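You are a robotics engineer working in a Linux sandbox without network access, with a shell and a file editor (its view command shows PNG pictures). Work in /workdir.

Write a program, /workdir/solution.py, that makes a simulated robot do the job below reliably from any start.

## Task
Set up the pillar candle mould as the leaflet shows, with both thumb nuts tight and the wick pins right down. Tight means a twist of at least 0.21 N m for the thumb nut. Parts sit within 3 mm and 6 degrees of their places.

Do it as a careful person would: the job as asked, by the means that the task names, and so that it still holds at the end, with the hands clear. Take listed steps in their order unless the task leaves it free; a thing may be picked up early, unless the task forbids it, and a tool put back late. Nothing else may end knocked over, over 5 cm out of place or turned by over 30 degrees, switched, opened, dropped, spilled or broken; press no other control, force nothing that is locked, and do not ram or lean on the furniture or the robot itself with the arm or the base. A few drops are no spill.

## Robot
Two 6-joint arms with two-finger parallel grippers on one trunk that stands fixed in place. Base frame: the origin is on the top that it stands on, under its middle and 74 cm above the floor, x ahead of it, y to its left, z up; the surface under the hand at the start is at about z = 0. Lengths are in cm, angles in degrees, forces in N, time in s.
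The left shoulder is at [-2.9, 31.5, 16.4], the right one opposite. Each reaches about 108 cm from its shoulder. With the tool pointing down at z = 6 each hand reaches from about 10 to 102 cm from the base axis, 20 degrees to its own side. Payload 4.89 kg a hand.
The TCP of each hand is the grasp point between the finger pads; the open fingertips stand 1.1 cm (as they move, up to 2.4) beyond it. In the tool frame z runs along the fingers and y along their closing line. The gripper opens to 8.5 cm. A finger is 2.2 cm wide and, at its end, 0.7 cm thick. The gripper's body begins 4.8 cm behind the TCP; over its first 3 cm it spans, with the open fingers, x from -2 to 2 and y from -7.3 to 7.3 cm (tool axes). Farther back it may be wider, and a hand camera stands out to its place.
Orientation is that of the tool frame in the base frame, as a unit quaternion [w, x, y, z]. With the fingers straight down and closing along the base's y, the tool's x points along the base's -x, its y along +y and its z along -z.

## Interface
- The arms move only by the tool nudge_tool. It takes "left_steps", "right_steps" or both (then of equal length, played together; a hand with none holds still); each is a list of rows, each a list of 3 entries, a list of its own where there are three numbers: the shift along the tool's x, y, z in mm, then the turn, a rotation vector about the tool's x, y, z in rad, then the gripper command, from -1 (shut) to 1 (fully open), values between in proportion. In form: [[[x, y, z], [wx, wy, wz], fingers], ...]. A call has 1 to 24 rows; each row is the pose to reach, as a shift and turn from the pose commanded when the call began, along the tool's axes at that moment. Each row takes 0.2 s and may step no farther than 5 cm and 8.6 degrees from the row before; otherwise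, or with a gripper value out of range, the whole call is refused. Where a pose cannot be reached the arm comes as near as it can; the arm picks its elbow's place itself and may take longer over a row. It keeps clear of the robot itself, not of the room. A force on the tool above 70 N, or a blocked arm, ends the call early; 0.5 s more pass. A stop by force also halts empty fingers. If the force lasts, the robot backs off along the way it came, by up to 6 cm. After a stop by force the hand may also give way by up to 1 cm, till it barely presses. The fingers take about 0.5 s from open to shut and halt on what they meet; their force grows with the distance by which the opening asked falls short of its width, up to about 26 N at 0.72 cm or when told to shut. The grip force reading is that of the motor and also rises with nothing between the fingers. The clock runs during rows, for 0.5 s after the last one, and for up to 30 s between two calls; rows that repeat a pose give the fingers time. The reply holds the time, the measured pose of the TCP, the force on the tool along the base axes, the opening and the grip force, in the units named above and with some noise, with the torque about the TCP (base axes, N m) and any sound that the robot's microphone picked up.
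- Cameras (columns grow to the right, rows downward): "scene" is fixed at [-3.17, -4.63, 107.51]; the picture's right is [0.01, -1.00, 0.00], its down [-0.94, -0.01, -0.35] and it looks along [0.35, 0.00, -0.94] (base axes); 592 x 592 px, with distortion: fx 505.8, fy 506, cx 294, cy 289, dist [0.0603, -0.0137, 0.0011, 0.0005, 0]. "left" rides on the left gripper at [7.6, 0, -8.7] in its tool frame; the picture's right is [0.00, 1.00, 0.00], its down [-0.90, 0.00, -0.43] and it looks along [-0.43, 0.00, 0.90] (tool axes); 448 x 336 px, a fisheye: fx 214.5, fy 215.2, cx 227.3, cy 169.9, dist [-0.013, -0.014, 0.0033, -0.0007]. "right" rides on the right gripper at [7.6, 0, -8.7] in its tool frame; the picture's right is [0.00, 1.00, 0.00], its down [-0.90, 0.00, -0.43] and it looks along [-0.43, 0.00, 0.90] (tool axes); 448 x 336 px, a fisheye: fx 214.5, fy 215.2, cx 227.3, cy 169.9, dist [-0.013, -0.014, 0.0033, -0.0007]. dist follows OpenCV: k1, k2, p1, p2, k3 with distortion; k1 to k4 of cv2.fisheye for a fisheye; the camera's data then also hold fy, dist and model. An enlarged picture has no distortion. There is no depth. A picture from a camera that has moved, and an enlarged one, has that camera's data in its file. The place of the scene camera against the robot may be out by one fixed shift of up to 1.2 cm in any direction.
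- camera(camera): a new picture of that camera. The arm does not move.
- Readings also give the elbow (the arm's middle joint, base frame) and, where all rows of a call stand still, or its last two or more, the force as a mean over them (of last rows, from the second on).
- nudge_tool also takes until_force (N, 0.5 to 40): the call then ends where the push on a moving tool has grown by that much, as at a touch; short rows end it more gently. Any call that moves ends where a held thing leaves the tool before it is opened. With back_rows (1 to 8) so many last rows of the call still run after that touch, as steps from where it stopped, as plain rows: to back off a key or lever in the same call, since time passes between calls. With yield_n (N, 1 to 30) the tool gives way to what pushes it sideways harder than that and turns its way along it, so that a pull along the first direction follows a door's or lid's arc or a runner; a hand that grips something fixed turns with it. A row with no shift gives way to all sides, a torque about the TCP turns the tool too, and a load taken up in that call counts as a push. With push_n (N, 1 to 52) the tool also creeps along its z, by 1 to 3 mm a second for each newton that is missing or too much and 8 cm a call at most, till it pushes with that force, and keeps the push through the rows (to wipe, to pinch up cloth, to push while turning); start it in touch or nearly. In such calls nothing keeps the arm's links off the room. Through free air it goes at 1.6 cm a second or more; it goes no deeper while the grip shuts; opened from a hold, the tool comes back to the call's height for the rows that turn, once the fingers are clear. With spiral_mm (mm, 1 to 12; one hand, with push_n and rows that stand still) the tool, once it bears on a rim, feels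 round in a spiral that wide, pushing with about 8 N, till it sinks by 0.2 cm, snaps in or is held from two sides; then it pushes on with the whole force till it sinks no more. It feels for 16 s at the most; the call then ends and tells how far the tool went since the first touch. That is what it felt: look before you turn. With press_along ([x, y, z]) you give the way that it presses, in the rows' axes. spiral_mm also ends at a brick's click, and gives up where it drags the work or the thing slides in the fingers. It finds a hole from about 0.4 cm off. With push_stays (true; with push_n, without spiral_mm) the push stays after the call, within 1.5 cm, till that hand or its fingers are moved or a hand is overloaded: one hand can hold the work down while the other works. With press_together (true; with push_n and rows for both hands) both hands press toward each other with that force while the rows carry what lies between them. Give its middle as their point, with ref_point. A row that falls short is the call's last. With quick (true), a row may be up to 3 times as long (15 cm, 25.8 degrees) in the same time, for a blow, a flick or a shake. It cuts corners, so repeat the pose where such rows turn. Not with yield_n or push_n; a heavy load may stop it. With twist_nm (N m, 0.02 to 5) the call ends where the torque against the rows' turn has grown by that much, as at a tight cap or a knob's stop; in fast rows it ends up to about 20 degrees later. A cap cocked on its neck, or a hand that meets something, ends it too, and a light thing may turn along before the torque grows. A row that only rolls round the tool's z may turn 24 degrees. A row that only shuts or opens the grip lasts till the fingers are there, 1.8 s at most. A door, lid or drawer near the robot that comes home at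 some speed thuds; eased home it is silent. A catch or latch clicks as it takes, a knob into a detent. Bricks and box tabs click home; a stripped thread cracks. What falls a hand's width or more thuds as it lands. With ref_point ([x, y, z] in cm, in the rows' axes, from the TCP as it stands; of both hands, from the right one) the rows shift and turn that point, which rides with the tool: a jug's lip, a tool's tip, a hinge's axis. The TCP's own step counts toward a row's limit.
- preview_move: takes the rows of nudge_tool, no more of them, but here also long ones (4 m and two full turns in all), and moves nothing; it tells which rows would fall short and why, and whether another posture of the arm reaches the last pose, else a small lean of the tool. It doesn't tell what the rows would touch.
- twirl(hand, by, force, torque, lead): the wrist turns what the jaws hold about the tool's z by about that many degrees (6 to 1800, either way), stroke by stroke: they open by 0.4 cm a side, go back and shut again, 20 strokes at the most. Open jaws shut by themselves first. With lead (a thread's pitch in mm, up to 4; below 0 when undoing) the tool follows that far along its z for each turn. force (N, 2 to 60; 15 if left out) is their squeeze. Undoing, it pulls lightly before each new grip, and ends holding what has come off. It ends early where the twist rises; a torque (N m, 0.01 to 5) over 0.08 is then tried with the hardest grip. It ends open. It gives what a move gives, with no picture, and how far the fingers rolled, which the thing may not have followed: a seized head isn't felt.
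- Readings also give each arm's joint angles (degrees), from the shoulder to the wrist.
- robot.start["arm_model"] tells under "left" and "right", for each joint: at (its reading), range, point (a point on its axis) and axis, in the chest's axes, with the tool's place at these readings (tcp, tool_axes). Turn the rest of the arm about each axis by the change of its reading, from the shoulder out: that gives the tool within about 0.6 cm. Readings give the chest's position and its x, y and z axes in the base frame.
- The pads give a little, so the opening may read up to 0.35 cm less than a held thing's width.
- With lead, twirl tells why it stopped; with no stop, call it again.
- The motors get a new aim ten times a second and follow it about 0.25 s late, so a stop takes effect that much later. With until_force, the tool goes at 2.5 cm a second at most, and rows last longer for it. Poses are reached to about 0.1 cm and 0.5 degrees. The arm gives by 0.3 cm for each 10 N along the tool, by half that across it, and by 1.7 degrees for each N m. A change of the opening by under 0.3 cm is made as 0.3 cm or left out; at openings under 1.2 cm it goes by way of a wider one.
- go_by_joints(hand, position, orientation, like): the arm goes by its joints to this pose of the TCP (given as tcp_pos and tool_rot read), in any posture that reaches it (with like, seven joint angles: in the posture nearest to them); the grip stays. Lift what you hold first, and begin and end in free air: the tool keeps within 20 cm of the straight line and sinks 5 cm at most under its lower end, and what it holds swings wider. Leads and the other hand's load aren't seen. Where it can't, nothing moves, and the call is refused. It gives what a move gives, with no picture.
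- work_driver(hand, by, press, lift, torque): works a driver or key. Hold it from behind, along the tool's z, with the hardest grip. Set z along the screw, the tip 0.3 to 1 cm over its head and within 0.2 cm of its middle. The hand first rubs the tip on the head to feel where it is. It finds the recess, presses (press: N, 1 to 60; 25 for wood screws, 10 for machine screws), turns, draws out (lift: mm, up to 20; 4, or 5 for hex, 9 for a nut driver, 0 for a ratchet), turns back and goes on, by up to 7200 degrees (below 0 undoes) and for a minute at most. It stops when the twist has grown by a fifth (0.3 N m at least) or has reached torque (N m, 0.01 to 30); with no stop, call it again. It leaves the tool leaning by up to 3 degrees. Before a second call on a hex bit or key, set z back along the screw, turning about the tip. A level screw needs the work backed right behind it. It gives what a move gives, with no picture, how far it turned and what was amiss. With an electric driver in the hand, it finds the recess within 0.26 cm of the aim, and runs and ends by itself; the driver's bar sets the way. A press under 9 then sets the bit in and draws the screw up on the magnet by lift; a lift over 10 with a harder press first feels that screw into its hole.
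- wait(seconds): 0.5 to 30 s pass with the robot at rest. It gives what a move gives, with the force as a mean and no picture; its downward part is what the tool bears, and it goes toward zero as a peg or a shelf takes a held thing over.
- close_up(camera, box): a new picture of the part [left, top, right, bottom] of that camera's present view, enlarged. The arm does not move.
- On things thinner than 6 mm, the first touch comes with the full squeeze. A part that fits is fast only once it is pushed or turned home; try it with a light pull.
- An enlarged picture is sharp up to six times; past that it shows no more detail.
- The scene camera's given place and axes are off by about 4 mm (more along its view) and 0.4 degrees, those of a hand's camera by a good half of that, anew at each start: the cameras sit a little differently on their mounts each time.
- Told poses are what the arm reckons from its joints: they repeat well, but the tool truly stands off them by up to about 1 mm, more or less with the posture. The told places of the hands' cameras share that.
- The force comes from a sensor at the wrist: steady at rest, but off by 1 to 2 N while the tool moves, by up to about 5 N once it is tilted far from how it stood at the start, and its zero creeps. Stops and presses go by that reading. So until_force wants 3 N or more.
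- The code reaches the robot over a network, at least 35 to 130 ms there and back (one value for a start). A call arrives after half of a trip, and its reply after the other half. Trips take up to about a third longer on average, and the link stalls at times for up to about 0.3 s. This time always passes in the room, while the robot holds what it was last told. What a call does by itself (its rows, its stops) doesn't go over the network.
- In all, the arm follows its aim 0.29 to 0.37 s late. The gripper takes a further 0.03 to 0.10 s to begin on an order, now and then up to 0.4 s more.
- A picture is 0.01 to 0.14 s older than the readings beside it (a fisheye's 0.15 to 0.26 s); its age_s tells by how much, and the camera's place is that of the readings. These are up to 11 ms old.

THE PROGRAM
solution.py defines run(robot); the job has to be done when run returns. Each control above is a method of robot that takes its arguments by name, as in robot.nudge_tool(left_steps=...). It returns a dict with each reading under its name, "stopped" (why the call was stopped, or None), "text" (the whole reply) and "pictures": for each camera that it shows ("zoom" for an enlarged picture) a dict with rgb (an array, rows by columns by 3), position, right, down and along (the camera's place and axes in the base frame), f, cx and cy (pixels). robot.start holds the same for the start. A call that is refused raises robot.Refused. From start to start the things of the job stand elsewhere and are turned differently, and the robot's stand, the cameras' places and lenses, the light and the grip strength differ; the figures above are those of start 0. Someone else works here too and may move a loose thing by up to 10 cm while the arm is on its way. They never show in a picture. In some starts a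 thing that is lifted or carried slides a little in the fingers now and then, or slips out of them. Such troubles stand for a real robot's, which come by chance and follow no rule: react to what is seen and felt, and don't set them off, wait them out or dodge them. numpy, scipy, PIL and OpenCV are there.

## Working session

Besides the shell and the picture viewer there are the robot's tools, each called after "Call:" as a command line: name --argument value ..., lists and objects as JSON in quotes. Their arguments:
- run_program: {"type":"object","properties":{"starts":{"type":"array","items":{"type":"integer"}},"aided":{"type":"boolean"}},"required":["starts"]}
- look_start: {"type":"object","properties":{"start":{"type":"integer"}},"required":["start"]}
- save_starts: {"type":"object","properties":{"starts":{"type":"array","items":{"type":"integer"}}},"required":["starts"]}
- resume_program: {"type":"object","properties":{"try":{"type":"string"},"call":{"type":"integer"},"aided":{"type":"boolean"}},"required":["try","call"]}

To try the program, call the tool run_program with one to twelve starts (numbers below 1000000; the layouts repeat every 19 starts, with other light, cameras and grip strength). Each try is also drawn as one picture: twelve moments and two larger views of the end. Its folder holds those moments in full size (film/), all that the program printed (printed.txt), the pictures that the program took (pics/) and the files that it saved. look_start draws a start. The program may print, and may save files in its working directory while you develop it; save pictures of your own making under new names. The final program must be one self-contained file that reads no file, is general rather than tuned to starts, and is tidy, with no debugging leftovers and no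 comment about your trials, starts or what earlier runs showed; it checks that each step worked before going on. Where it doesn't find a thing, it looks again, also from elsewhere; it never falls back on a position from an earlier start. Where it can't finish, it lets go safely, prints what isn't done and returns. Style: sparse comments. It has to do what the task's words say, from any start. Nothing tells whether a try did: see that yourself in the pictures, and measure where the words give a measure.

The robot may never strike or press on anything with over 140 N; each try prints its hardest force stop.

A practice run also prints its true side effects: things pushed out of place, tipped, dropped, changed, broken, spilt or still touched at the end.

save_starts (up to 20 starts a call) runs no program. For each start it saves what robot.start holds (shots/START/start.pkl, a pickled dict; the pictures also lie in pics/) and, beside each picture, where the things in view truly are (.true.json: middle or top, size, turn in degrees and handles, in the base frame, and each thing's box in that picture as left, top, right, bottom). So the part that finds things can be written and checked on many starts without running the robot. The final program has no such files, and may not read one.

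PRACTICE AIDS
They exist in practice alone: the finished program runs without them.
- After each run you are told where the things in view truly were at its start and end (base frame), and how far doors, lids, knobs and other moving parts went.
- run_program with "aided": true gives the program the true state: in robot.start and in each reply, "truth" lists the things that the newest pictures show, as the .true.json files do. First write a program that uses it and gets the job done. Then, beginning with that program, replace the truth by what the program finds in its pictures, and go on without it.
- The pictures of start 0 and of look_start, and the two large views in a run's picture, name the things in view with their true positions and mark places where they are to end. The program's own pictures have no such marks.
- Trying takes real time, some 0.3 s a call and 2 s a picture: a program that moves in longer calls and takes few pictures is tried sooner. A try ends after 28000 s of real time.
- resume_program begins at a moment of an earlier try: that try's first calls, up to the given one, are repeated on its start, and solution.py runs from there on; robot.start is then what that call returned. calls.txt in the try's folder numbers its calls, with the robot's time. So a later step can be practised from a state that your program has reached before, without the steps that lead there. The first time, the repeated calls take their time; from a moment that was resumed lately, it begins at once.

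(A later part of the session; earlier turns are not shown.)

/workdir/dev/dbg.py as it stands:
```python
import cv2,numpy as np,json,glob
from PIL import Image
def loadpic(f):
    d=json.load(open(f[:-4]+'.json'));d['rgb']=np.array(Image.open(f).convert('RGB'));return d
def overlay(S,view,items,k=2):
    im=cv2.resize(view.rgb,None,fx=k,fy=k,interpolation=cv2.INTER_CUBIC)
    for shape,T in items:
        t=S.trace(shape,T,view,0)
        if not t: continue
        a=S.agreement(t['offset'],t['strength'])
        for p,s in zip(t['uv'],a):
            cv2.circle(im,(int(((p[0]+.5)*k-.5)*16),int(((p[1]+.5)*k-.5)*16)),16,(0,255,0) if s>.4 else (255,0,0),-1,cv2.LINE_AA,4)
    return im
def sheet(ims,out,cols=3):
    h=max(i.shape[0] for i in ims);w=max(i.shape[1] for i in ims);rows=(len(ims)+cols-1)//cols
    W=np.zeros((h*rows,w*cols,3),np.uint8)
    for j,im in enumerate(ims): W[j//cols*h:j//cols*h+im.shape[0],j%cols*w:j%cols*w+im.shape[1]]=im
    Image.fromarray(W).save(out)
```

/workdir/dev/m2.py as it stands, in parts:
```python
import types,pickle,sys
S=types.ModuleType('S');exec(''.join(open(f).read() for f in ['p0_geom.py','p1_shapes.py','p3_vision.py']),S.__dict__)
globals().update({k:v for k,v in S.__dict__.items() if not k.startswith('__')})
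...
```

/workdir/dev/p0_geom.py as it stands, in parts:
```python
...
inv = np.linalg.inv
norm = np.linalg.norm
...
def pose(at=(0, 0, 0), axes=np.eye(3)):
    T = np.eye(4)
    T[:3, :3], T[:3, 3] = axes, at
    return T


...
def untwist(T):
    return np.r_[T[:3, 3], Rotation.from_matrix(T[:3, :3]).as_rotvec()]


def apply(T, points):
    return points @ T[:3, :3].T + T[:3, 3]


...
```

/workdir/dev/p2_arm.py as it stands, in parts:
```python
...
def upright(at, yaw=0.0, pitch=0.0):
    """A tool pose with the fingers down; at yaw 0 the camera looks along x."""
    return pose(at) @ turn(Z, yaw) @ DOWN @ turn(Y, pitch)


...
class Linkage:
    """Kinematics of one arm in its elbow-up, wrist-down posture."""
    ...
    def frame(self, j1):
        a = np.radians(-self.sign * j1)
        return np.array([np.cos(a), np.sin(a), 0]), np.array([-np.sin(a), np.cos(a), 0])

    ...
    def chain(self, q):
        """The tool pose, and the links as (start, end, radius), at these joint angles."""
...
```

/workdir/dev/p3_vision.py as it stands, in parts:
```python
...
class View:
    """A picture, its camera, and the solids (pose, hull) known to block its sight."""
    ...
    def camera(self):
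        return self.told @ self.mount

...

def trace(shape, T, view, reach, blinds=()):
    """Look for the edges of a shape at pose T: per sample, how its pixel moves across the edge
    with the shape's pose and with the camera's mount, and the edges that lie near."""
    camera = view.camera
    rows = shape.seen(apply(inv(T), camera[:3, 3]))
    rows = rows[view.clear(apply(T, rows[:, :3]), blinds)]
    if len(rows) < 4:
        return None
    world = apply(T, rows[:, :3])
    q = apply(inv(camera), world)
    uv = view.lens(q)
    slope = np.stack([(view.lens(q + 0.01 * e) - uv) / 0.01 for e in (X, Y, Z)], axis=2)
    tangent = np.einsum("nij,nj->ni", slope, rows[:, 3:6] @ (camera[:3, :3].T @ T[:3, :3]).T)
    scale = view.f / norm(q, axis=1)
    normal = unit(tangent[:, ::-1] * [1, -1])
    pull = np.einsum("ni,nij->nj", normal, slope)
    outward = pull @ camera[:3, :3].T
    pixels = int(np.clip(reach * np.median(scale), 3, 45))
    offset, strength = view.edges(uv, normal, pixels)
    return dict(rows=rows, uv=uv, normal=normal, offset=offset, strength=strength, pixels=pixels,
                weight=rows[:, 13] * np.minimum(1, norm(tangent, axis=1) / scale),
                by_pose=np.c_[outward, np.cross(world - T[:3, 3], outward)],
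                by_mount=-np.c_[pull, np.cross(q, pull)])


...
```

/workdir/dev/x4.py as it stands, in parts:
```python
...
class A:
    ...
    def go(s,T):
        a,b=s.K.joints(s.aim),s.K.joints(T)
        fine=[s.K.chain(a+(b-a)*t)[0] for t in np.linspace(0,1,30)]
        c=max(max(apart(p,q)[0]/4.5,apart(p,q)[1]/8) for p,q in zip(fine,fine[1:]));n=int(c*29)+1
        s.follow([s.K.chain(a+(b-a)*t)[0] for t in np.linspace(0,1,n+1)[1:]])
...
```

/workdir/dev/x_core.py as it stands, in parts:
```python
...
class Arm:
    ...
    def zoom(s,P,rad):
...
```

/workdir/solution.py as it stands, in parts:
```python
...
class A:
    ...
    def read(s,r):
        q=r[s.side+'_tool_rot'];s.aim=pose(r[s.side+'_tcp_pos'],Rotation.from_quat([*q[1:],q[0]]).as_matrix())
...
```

View /workdir/runs/007_start5/film.png

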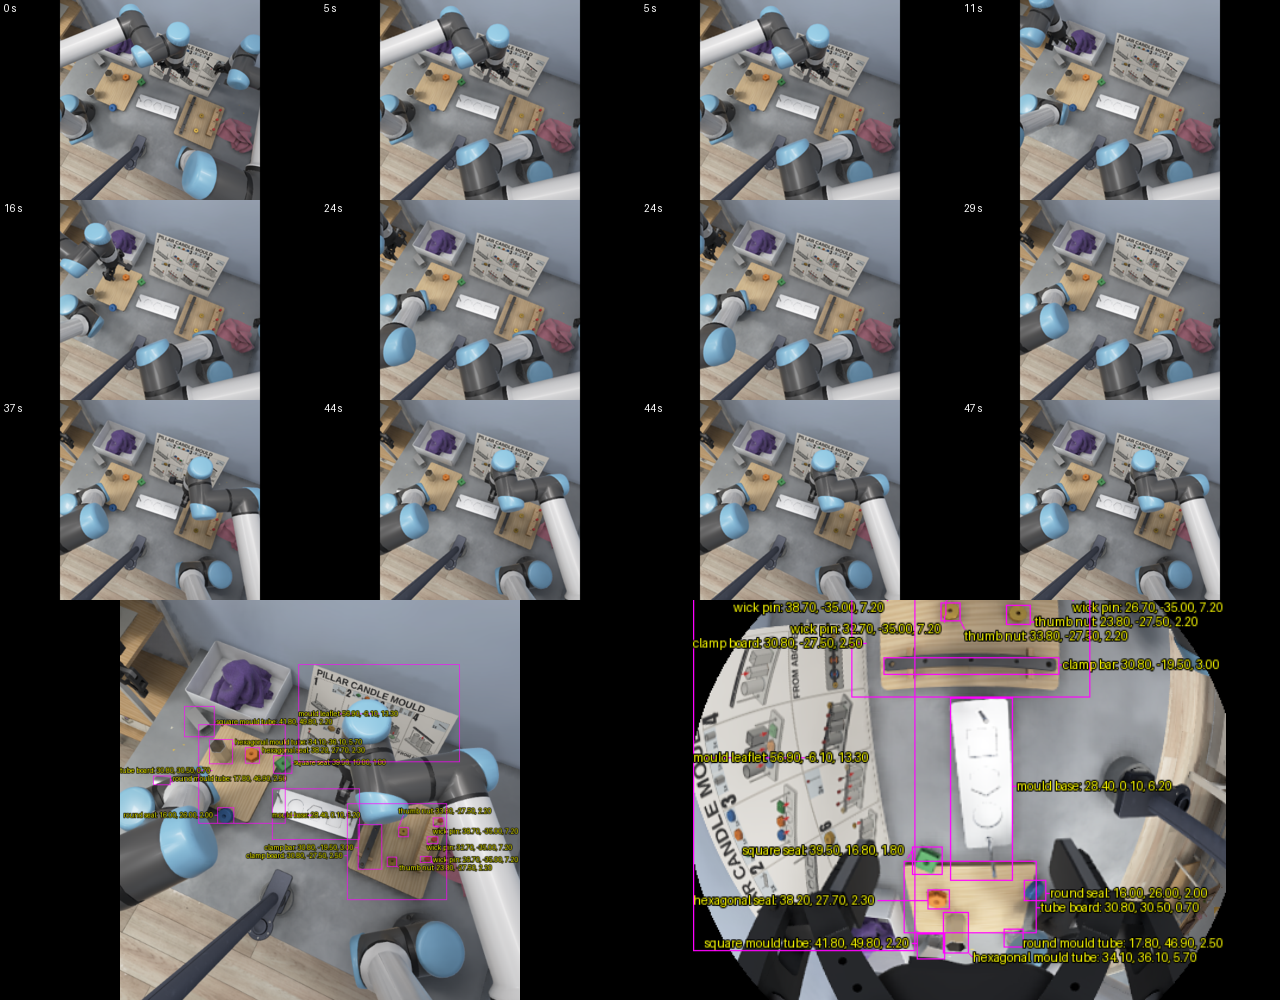

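```bash
cd /workdir/dev && python3 - <<'E'
s=open('p3_vision.py').read()
s=s.replace('''def trace(shape''','''def stitch(tiles, f=520.0):
    """One wide picture from enlarged ones that were taken from the same place."""
    spans = np.array([[-t["cx"], -t["cy"], t["rgb"].shape[1] - t["cx"], t["rgb"].shape[0] - t["cy"]]
                      for t in tiles]) / np.array([[t["f"]] for t in tiles])
    low, high = spans[:, :2].min(0).clip(-1.15), spans[:, 2:].max(0).clip(None, 1.15)
    size = tuple(int(n) for n in (high - low) * f)
    cx, cy = -low * f
    total, cover = np.zeros((size[1], size[0], 3), np.float32), np.zeros(size[::-1], np.float32)
    for t in tiles:
        k = f / t["f"]
        M = np.array([[k, 0, cx - k * t["cx"]], [0, k, cy - k * t["cy"]]])
        ramps = [np.minimum(np.arange(n), np.arange(n)[::-1]).clip(0, 40) for n in t["rgb"].shape[:2]]
        weight = cv2.warpAffine(np.outer(*ramps).astype(np.float32), M, size)
        total += weight[..., None] * cv2.warpAffine(np.asarray(t["rgb"], np.float32), M, size,
                                                    borderMode=cv2.BORDER_REPLICATE)
        cover += weight
    rgb = (total / (cover[..., None] + 1e-6)).round().astype(np.uint8)
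    return dict(tiles[len(tiles) // 2], rgb=rgb, f=f, cx=cx, cy=cy, valid=cover > 0)


def trace(shape''')
open('p3_vision.py','w').write(s)
E
cat > common.py <<'E'
import types,pickle,sys,glob,json,time
S=types.ModuleType('S');exec(compile(''.join(open(f).read() for f in sorted(glob.glob('/workdir/dev/p[0-9]*.py'))),'/workdir/solution.py','exec'),S.__dict__)
globals().update({k:v for k,v in S.__dict__.items() if not k.startswith('__')})
from dbg import *
np.set_printoptions(precision=2,suppress=True,linewidth=170)
def panos(run):
    fs=sorted(glob.glob(f'/workdir/runs/{run}/pics/*zoom.png'))
    return [stitch([loadpic(f) for f in fs[i:i+6]]) for i in range(0,len(fs),6)]
def truth(i):
    th={}
    for c in ['scene','left','right']:
        for t in json.load(open(f'/workdir/shots/{i%19}/pics/000_{c}.true.json'))['things']: th[(t['name'],tuple(t['centre']))]=t
    return list(th.values())
E
python3 - <<'E'
from common import *
a=panos('007_start7');b=panos('007_start16');print(a[0]['rgb'].shape)
sheet([cv2.resize(p['rgb'],None,fx=.75,fy=.75,interpolation=cv2.INTER_AREA) for p in a[:4]+b[1:3]],'/tmp/a.png',2)
E
```

```text
(1196, 1196, 3)
```

View /tmp/a.png

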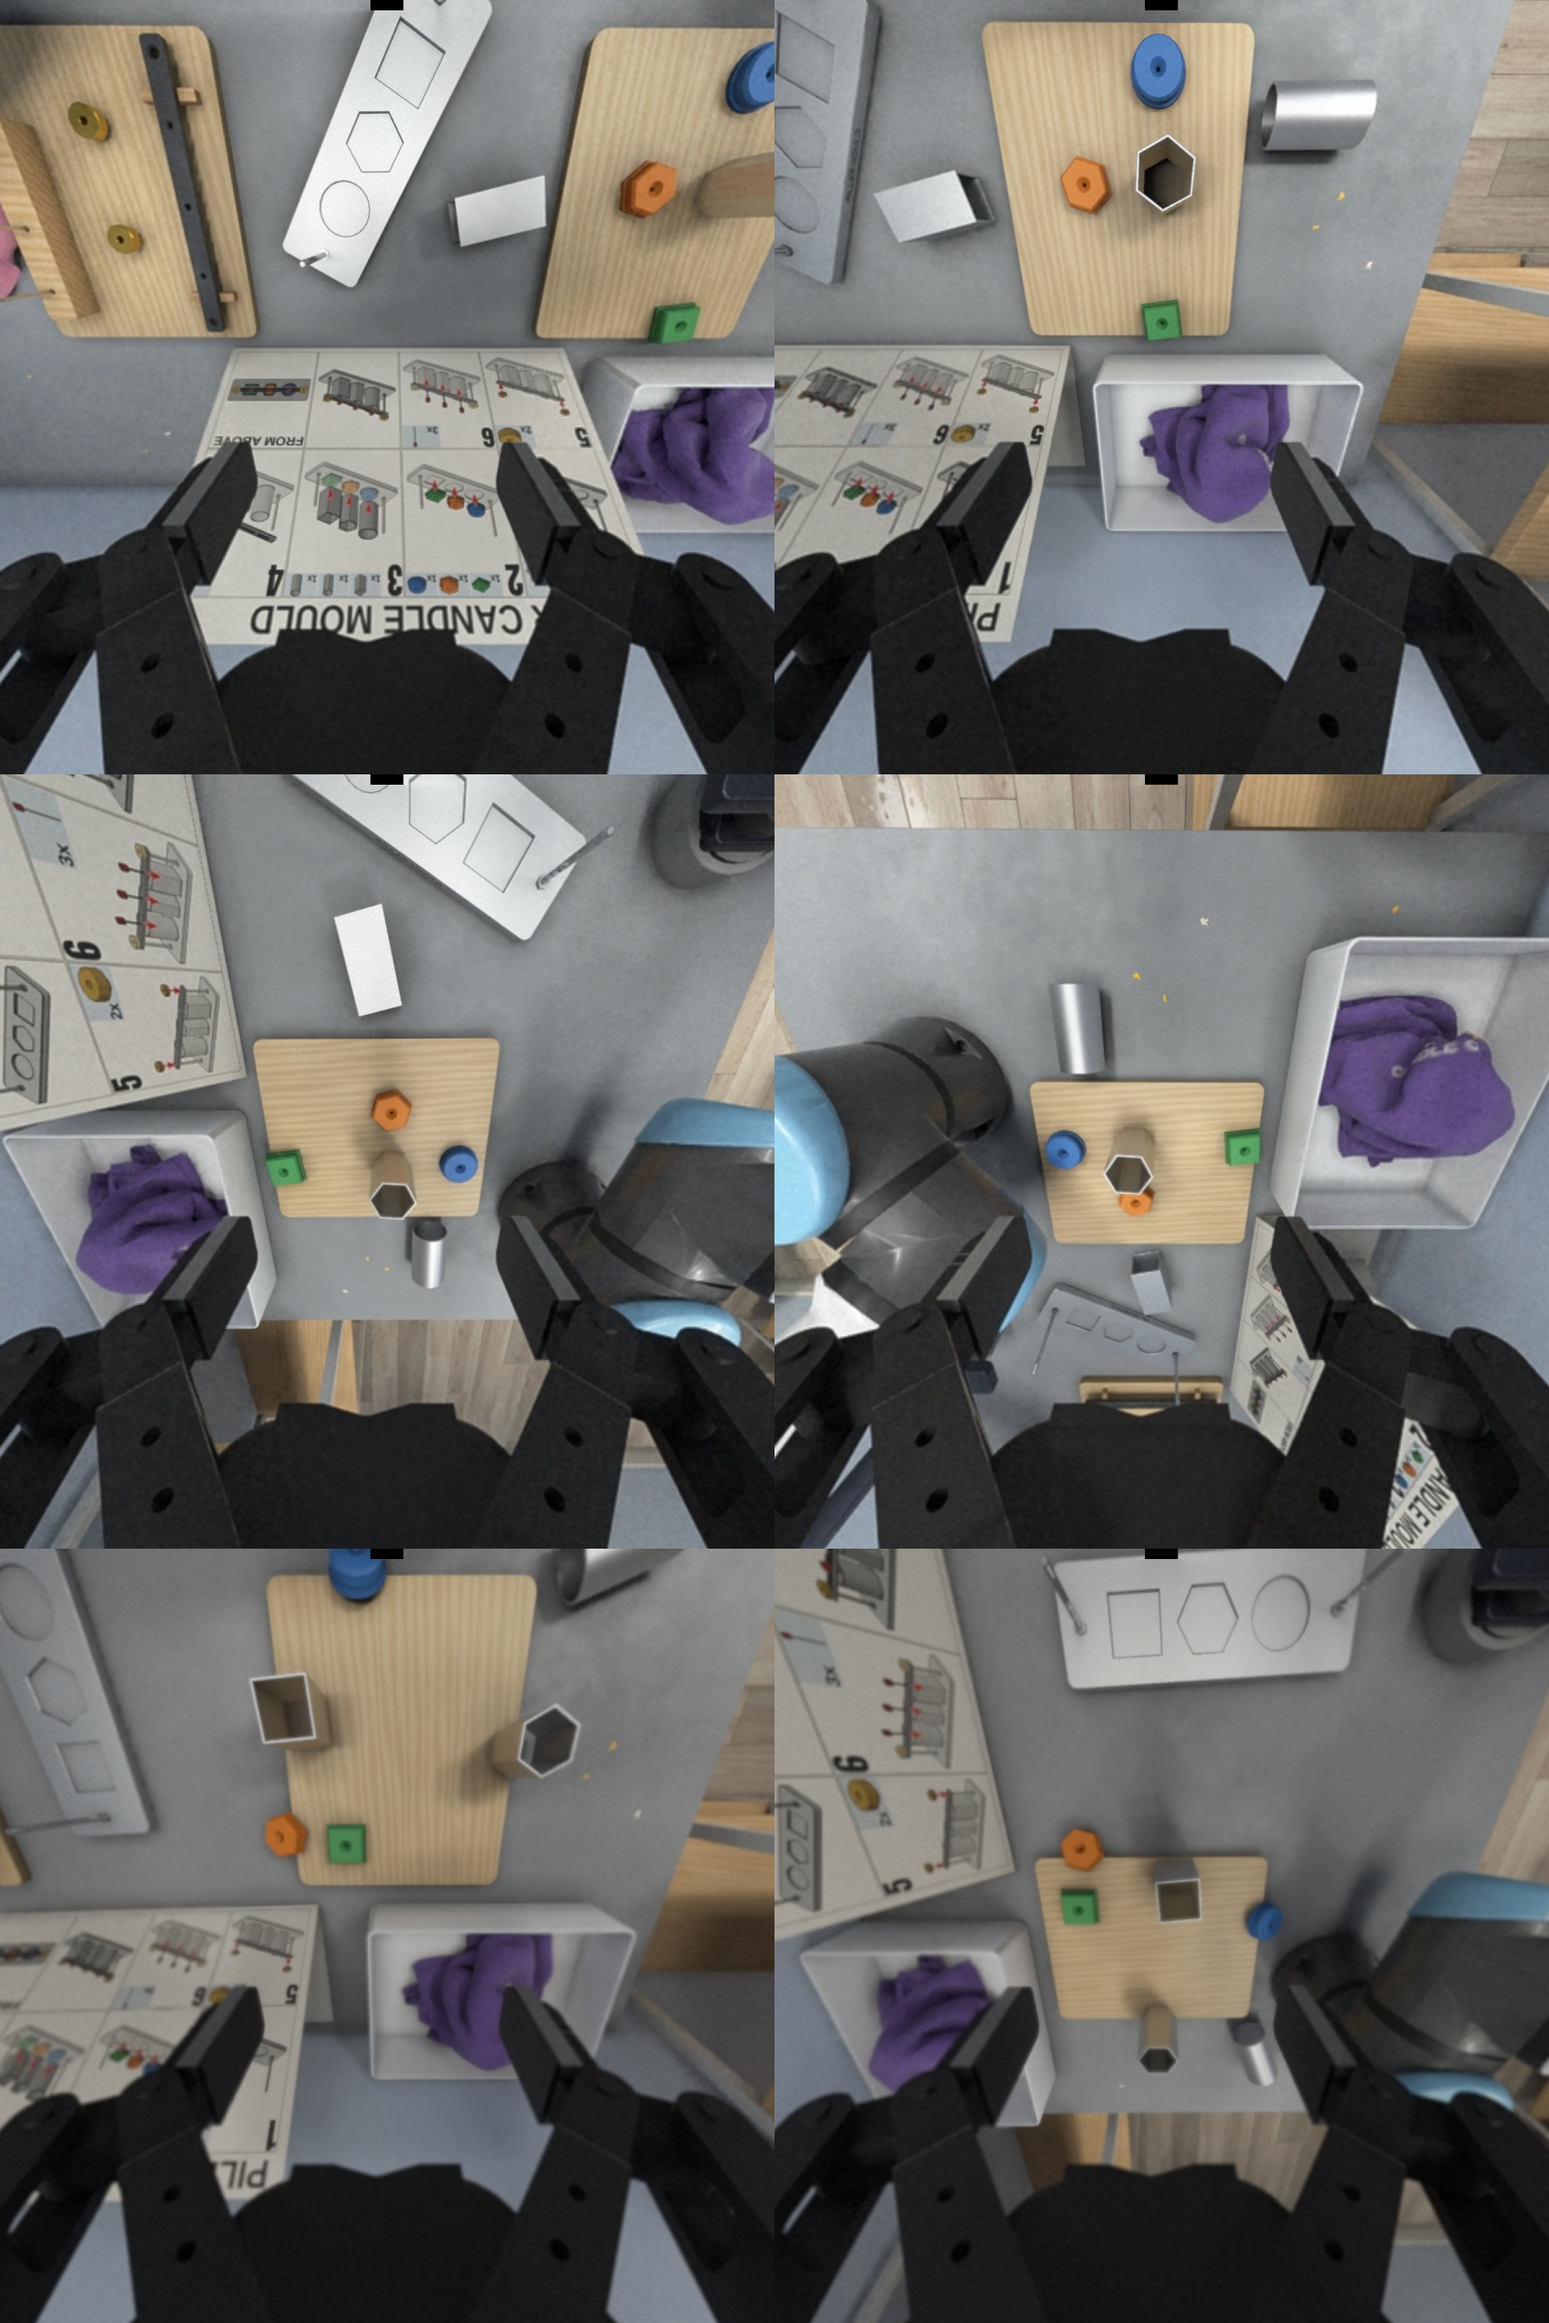

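```bash
cd /workdir/dev && python3 - <<'E'
from common import *
ims=[]
for i in (16,15):
    s=pickle.load(open(f'../shots/{i}/start.pkl','rb'));p=s['pictures']['scene'];K=Linkage(s,'left');q=np.delete(s['arm_model']['left']['at'],2)
    v=View(p,np.eye(4));im=cv2.resize(v.rgb,None,fx=1.5,fy=1.5);e,n=K.frame(q[0])
    def pr(P): 
        c=apply(inv(v.camera),P);return (cv2.projectPoints(c,np.zeros(3),np.zeros(3),np.array([[p['f'],0,p['cx']],[0,p['fy'],p['cy']],[0,0,1]]),np.array(p['dist']))[0][:,0]*1.5).astype(np.int32)
    a=np.linspace(0,2*np.pi,40)[:,None]
    for off in (7,13.8,20):
        cv2.polylines(im,[pr(K.shoulder-n*off+6.5*(np.cos(a)*e+np.sin(a)*Z))],True,(255,0,0),1)
    for z,r in ((0,7.5),(9.9,6),(22,6)):
        cv2.polylines(im,[pr(K.shoulder*[1,1,0]+z*Z+r*(np.cos(a)*X+np.sin(a)*Y))],True,(0,255,0),1)
    ims.append(im[280:,200:])
sheet(ims,'/tmp/a.png',2)
E
```

```text
(no output)
```

View /tmp/a.png

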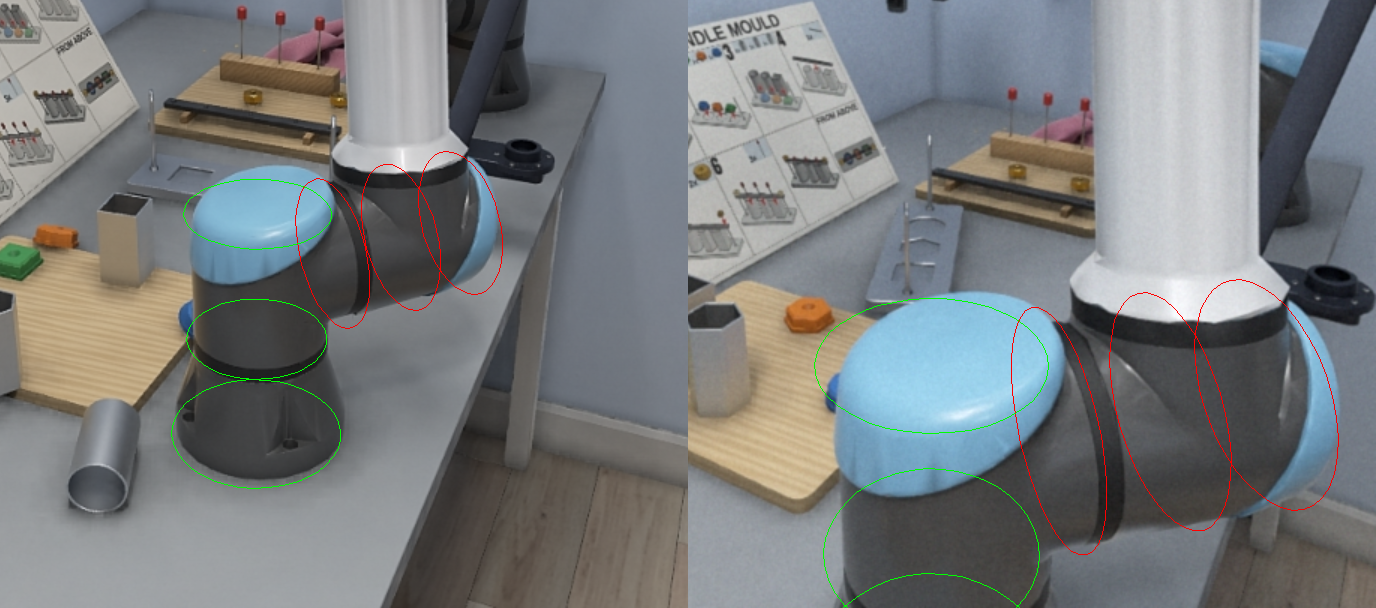

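```bash
cd /workdir/dev && paste <(grep -v close_up ../runs/007_start5/calls.txt) <(grep -v close_up ../runs/007_start3/calls.txt) <(grep -v close_up ../runs/007_start7/calls.txt); python3 - <<'E'
from common import *
a=panos('007_start5');b=panos('007_start3')
sheet([cv2.resize(p['rgb'][:800],None,fx=.5,fy=.5,interpolation=cv2.INTER_AREA) for p in a[1:4]+b[1:4]],'/tmp/a.png',3)
E
```

```text
1 1.0 s nudge_tool	1 0.9 s nudge_tool	1 0.9 s nudge_tool
2 2.2 s nudge_tool	2 1.9 s nudge_tool	2 1.9 s nudge_tool
3 5.0 s nudge_tool	3 3.0 s nudge_tool	3 3.0 s nudge_tool
4 6.1 s nudge_tool	4 6.1 s nudge_tool	4 4.1 s nudge_tool
5 7.4 s wait	5 7.4 s wait	5 5.4 s wait
12 11.0 s nudge_tool	12 10.5 s nudge_tool	12 8.7 s nudge_tool
13 12.3 s wait	13 11.8 s wait	13 9.9 s wait
20 16.4 s nudge_tool	20 15.3 s nudge_tool	20 13.6 s nudge_tool
21 17.7 s wait	21 16.6 s wait	21 14.8 s wait
28 24.0 s nudge_tool	28 22.3 s nudge_tool	28 20.7 s nudge_tool
29 25.3 s wait	29 23.5 s wait	29 22.0 s wait
36 29.4 s nudge_tool	36 27.1 s nudge_tool	36 25.6 s nudge_tool
37 31.6 s nudge_tool	37 29.2 s nudge_tool	37 27.7 s nudge_tool
38 32.9 s wait	38 30.5 s wait	38 29.0 s wait
45 37.0 s nudge_tool	45 34.1 s nudge_tool	45 32.6 s nudge_tool
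46 38.3 s wait	46 35.4 s wait	46 33.9 s wait
53 44.5 s nudge_tool	53 41.1 s nudge_tool	53 39.7 s nudge_tool
54 45.8 s wait	54 42.4 s wait	54 41.0 s wait
```

View /tmp/a.png

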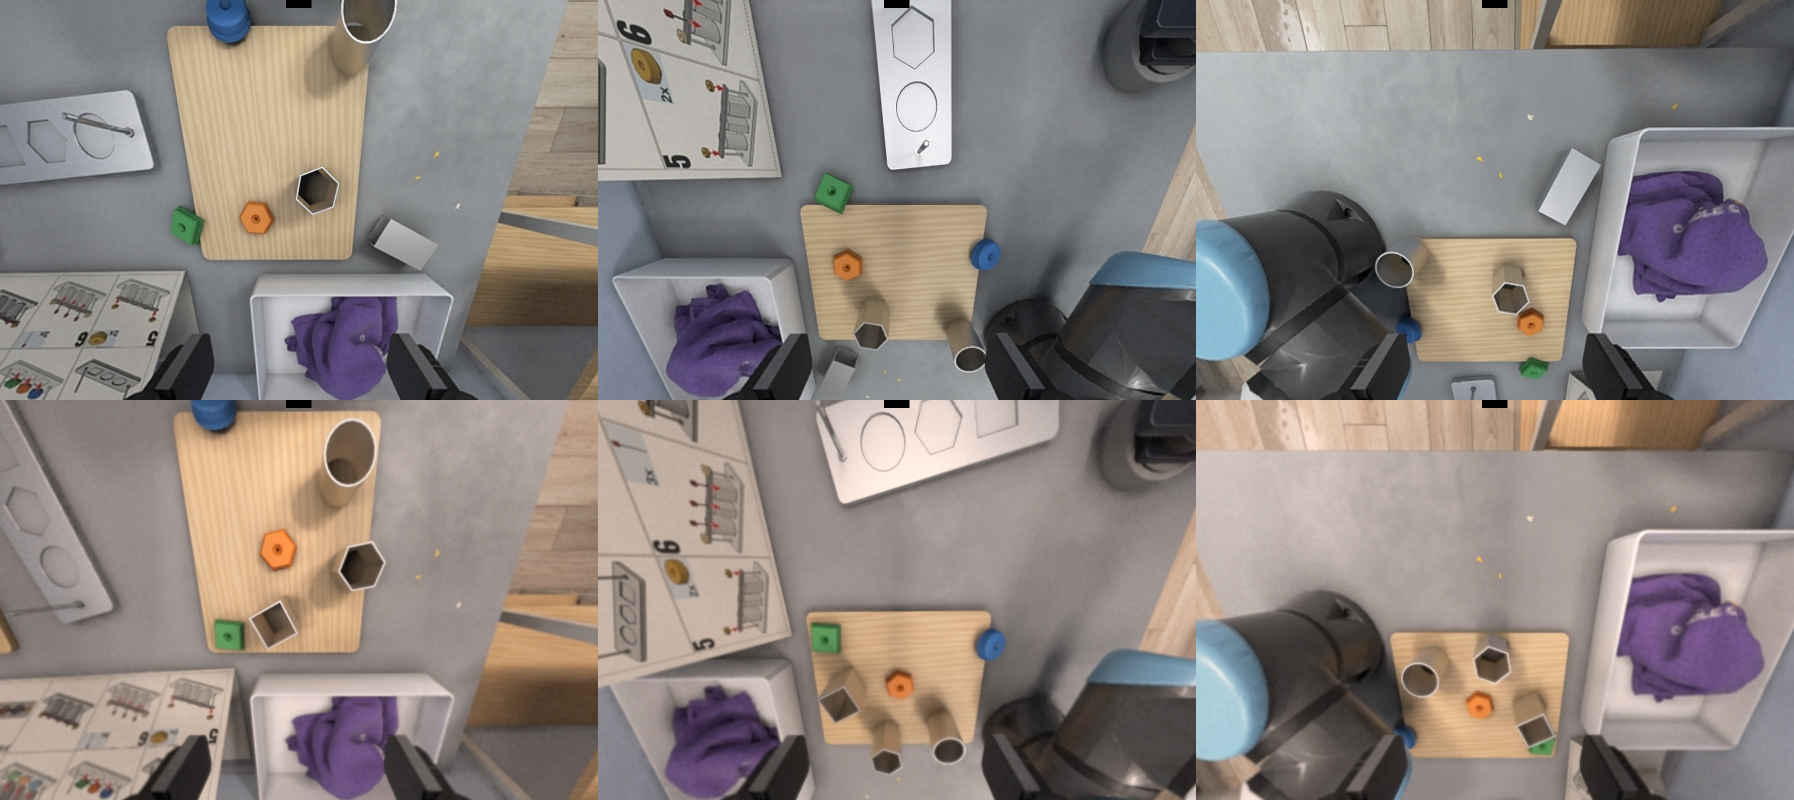

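```bash
cd /workdir/dev && sed '/^def run/,$d' x4.py > x4a.py && cat > x5.py <<'E'
def run(robot):
    L,R=A(robot,'left'),A(robot,'right')
    for a in (L,R): a.go(upright([*a.aim[:2,3],38]))
    R.go(upright([30,-50,35]))
    def tube():
        for c in ('scene','left'):
            r=robot.camera(camera=c);tr=r['truth'];tr=tr['things'] if isinstance(tr,dict) else tr
            t=[t for t in tr if t['name']=='round mould tube']
            if t: return np.array(t[0]['centre']),t[0]['tilt']
        return None
    for j2,j3 in ((20,55),(0,90),(-20,110),(-40,125)):
        first=None
        for j1 in (10,-15,*range(-25,-72,-5)):
            L.go(L.K.chain([j1,j2,j3,j2+j3,90,j1+80])[0]);t=tube()
            if t is None: continue
            first=t[0] if first is None else first
            if norm(t[0]-first)>.05 or t[1]>0: print('moved at j1,j2',j1,j2,first,t);break
        else: print('free at j2',j2,first,t)
        L.go(L.K.chain([10,j2,j3,j2+j3,90,90])[0])
    for T in (upright([35,10,33],60),upright([40,20,30],-60,15)):
        L.go(T)
        for k in range(4):
            r=robot.wait(seconds=.5);L.read(r);z=robot.close_up(camera='left',box=[100,100,200,200])['pictures']['zoom']
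            c=inv(L.aim)@pose(z['position'],np.c_[z['right'],z['down'],z['along']]);print(untwist(inv(T)@L.aim).round(3),c[:3,3].round(2),c[:3,2].round(3))
E
cat p0_geom.py p2_arm.py x4a.py x5.py > ../solution.py
```

```text
(no output)
```

Call:
run_program --starts '[9,11]' --aided true

```text
start 9: the program ran to its end; ended at 70 s after 87 calls; force stops 11, the hardest at 84 N; side effects: none; picture: runs/008_start9/film.png
truly, at the start (base frame, cm): mould base middle [24.6, 0.0, 6.2], turned -143.0 degrees; round seal middle [18.0, 32.1, 2.3], turned 109.0 degrees; round mould tube middle [19.0, 37.3, 5.7], turned 80.0 degrees; wick pin middle [26.7, -34.9, 7.2], turned -90.0 degrees; hexagonal seal middle [31.2, 27.5, 2.3], turned -138.0 degrees; hexagonal mould tube middle [30.8, 36.5, 5.7], turned -90.0 degrees; wick pin middle [32.7, -34.9, 7.2], turned -90.0 degrees; square seal middle [39.8, 20.9, 2.3], turned -13.0 degrees; square mould tube middle [37.6, 42.0, 5.7], turned -107.0 degrees; wick pin middle [38.7, -34.9, 7.2], turned -90.0 degrees; clamp bar middle [30.8, -19.5, 3.0], turned 0.0 degrees; thumb nut middle [21.3, -30.2, 2.2], turned -46.0 degrees; thumb nut middle [33.8, -27.5, 2.2], turned 90.0 degrees; mould leaflet middle [56.9, -3.7, 13.3], turned -92.0 degrees; napkin middle [30.8, -51.8, 1.6], its own corners [[28.5, -56.1, 0.1], [23.0, -50.7, 0.4], [26.8, -40.6, 2.8], [40.5, -58.1, 0.1]], 34% lying open; clamp board middle [30.8, -27.5, 2.5], turned -90.0 degrees
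truly, at the end (base frame, cm): mould base middle [24.6, 0.0, 6.2], turned -143.0 degrees; round seal middle [18.0, 32.1, 2.3], turned 109.0 degrees; round mould tube middle [19.9, 39.4, 5.7], turned 84.0 degrees; wick pin middle [26.7, -34.9, 7.2], turned -90.0 degrees; hexagonal seal middle [31.2, 27.5, 2.3], turned -138.0 degrees; hexagonal mould tube middle [30.8, 36.5, 5.7], turned -90.0 degrees; wick pin middle [32.7, -34.9, 7.2], turned -90.0 degrees; square seal middle [39.8, 20.9, 2.3], turned -13.0 degrees; square mould tube middle [37.6, 42.0, 5.7], turned -107.0 degrees; wick pin middle [38.7, -34.9, 7.2], turned -90.0 degrees; clamp bar middle [30.8, -19.5, 3.0], turned 0.0 degrees; thumb nut middle [21.3, -30.2, 2.2], turned -46.0 degrees; thumb nut middle [33.8, -27.5, 2.2], turned 90.0 degrees; tube board middle [30.8, 30.5, 0.7], turned -90.0 degrees; napkin middle [30.8, -51.8, 1.6], its own corners [[28.5, -56.1, 0.1], [23.0, -50.7, 0.4], [26.8, -40.6, 2.8], [40.5, -58.1, 0.1]], 34% lying open; mould leaflet middle [56.9, -3.7, 13.3], turned -92.0 degrees
row 3 (left hand): the force on the tool passed its limit at 70 N (the readings are from after the stop); the commanded pose is now the measured one
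STOP stopped in row 3 (left hand): the force on the tool passed its limit at 84 N (the readings are from after the stop); the commanded pose is now the measured one
STOP stopped in row 3 (left hand): the force on the tool passed its limit at 70 N (the readings are from after the stop); the commanded pose is now the measured one
STOP stopped in row 3 (left hand): the force on the tool passed its limit at 70 N (the readings are from after the stop); the commanded pose is now the measured one
STOP stopped in row 4 (left hand): the force on the tool passed its limit at 70 N (the readings are from after the stop); the commanded pose is now the measured one
STOP stopped in row 4 (left hand): the force on the tool passed its limit at 70 N (the readings are from after the stop); the commanded pose is now the measured one
STOP stopped in row 7 (left hand): the arm was blocked (forearm on something outside); the commanded pose is now the measured one
STOP stopped in row 3 (left hand): the arm was blocked (forearm on something outside); the commanded pose is now the measured one
free at j2 20 [19.  37.3  5.7] (array([19. , 37.3,  5.7]), 0)
STOP stopped in row 4 (left hand): the force on the tool passed its limit at 70 N (the readings are from after the stop); the commanded pose is now the measured one
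STOP stopped in row 1 (left hand): the arm was blocked (upper arm on something outside); the commanded pose is now the measured one
moved at j1,j2 -40 0 [19.  37.3  5.7] (array([19.1, 37.3,  5.7]), 0)
moved at j1,j2 -40 -20 [19.1 37.3  5.7] (array([19.5, 38.3,  5.7]), 0)
moved at j1,j2 -45 -40 [19.5 38.3  5.7] (array([19.9, 39.4,  5.7]), 0)
[ 0.048 -0.097  0.07  -0.002 -0.001 -0.002] [ 7.55  0.09 -8.78] [-0.431 -0.001  0.902]
[ 0.048 -0.097  0.07  -0.002 -0.001 -0.002] [ 7.55  0.09 -8.77] [-0.431 -0.001  0.902]
[ 0.048 -0.097  0.07  -0.002 -0.001 -0.002] [ 7.55  0.09 -8.77] [-0.431 -0.001  0.902]
[ 0.048 -0.097  0.07  -0.002 -0.001 -0.002] [ 7.55  0.09 -8.77] [-0.431 -0.001  0.902]
[ 0.076  0.009  0.01  -0.003 -0.001  0.003] [ 7.64  0.02 -8.76] [-0.431  0.     0.902]
[ 0.076  0.009  0.01  -0.003 -0.001  0.003] [ 7.64  0.02 -8.76] [-0.431  0.     0.902]
[ 0.076  0.009  0.01  -0.003 -0.001  0.003] [ 7.64  0.02 -8.76] [-0.431  0.     0.902]
[ 0.076  0.009  0.01  -0.003 -0.001  0.003] [ 7.64  0.02 -8.76] [-0.431  0.     0.902]

start 11: the program ran to its end; ended at 59 s after 75 calls; force stops 2, the hardest at 70 N; side effects: none; picture: runs/008_start11/film.png
truly, at the start (base frame, cm): mould base middle [32.2, -2.3, 6.2], turned -96.0 degrees; round seal middle [22.1, 18.8, 2.3], turned -84.0 degrees; round mould tube middle [18.1, 30.7, 4.3], turned 15.0 degrees; wick pin middle [31.7, -39.9, 7.2], turned -90.0 degrees; hexagonal seal middle [34.7, 17.4, 2.3], turned -62.0 degrees; hexagonal mould tube middle [36.2, 25.4, 5.7], turned 63.0 degrees; wick pin middle [37.7, -39.9, 7.2], turned -90.0 degrees; square seal middle [42.0, 12.7, 2.0], turned 83.0 degrees; square mould tube middle [46.8, 26.9, 5.7], turned -126.0 degrees; wick pin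 middle [43.7, -39.9, 7.2], turned -90.0 degrees; clamp bar middle [35.8, -24.5, 3.0], turned 0.0 degrees; thumb nut middle [27.3, -33.3, 2.2], turned 123.0 degrees; thumb nut middle [38.8, -32.5, 2.2], turned 90.0 degrees; napkin middle [35.9, -56.8, 1.6], its own corners [[33.5, -61.1, 0.1], [28.0, -55.7, 0.4], [31.8, -45.6, 2.8], [45.5, -63.1, 0.1]], 34% lying open; mould leaflet middle [62.0, -7.7, 13.3], turned -91.0 degrees; clamp board middle [35.8, -32.5, 2.5], turned -90.0 degrees
truly, at the end (base frame, cm): mould base middle [32.2, -2.3, 6.2], turned -96.0 degrees; round seal middle [22.2, 18.9, 2.3], turned -84.0 degrees; round mould tube middle [19.4, 32.3, 4.3], turned 21.0 degrees; wick pin middle [31.7, -39.9, 7.2], turned -90.0 degrees; hexagonal seal middle [34.8, 17.4, 2.3], turned -63.0 degrees; hexagonal mould tube middle [36.3, 25.4, 5.7], turned 63.0 degrees; wick pin middle [37.7, -39.9, 7.2], turned -90.0 degrees; square seal middle [42.1, 12.7, 2.0], turned 83.0 degrees; square mould tube middle [46.9, 26.9, 5.7], turned -127.0 degrees; wick pin middle [43.7, -39.9, 7.2], turned -90.0 degrees; clamp bar middle [35.8, -24.5, 3.0], turned 0.0 degrees; thumb nut middle [27.3, -33.3, 2.2], turned 123.0 degrees; thumb nut middle [38.8, -32.5, 2.2], turned 90.0 degrees; tube board middle [35.9, 25.5, 0.7], turned -90.0 degrees; napkin middle [35.9, -56.8, 1.6], its own corners [[33.5, -61.1, 0.1], [28.0, -55.7, 0.4], [31.8, -45.6, 2.8], [45.5, -63.1, 0.1]], 34% lying open; clamp board middle [35.8, -32.5, 2.5], turned -90.0 degrees
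mit at 70 N (the readings are from after the stop); the commanded pose is now the measured one
STOP stopped in row 4 (left hand): the force on the tool passed its limit at 70 N (the readings are from after the stop); the commanded pose is now the measured one
STOP stopped in row 6 (left hand): the arm was blocked; the commanded pose is now the measured one
STOP stopped in row 2 (left hand): the arm was blocked (forearm on something outside); the commanded pose is now the measured one
STOP stopped in row 2 (left hand): the arm was blocked (forearm on something outside); the commanded pose is now the measured one
STOP stopped in row 2 (left hand): the arm was blocked (forearm on something outside); the commanded pose is now the measured one
STOP stopped in row 2 (left hand): the arm was blocked (forearm on something outside); the commanded pose is now the measured one
STOP stopped in row 2 (left hand): the arm was blocked (forearm on something outside); the commanded pose is now the measured one
STOP stopped in row 2 (left hand): the arm was blocked (forearm on something outside); the commanded pose is now the measured one
STOP stopped in row 2 (left hand): the arm was blocked (forearm on something outside); the commanded pose is now the measured one
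STOP stopped in row 2 (left hand): the arm was blocked (forearm on something outside); the commanded pose is now the measured one
free at j2 20 [18.1 30.7  4.3] (array([18.1, 30.7,  4.3]), 0)
STOP stopped in row 1 (left hand): the arm was blocked (upper arm on something outside); the commanded pose is now the measured one
moved at j1,j2 -30 0 [18.1 30.7  4.3] (array([18.5, 31.1,  4.3]), 0)
moved at j1,j2 -30 -20 [18.5 31.1  4.3] (array([18.8, 31.4,  4.3]), 0)
moved at j1,j2 -35 -40 [18.8 31.4  4.3] (array([19.5, 32.3,  4.3]), 0)
[-0.13   0.295 -0.06   0.004  0.    -0.   ] [ 7.57  0.07 -8.81] [-0.431  0.     0.902]
[-0.13   0.295 -0.06   0.004  0.    -0.   ] [ 7.57  0.07 -8.82] [-0.431  0.     0.902]
[-0.13   0.295 -0.06   0.004  0.    -0.   ] [ 7.57  0.07 -8.82] [-0.431  0.     0.902]
[-0.13   0.295 -0.06   0.004  0.    -0.   ] [ 7.57  0.07 -8.82] [-0.431  0.     0.902]
[-0.073 -0.013  0.032  0.003  0.008 -0.   ] [ 7.69 -0.04 -8.79] [-0.431 -0.001  0.902]
[-0.073 -0.013  0.032  0.003  0.008 -0.   ] [ 7.69 -0.04 -8.79] [-0.431 -0.001  0.902]
[-0.073 -0.013  0.032  0.003  0.008 -0.   ] [ 7.69 -0.04 -8.79] [-0.431 -0.001  0.902]
[-0.073 -0.013  0.032  0.003  0.008 -0.   ] [ 7.69 -0.04 -8.79] [-0.431 -0.001  0.902]
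```

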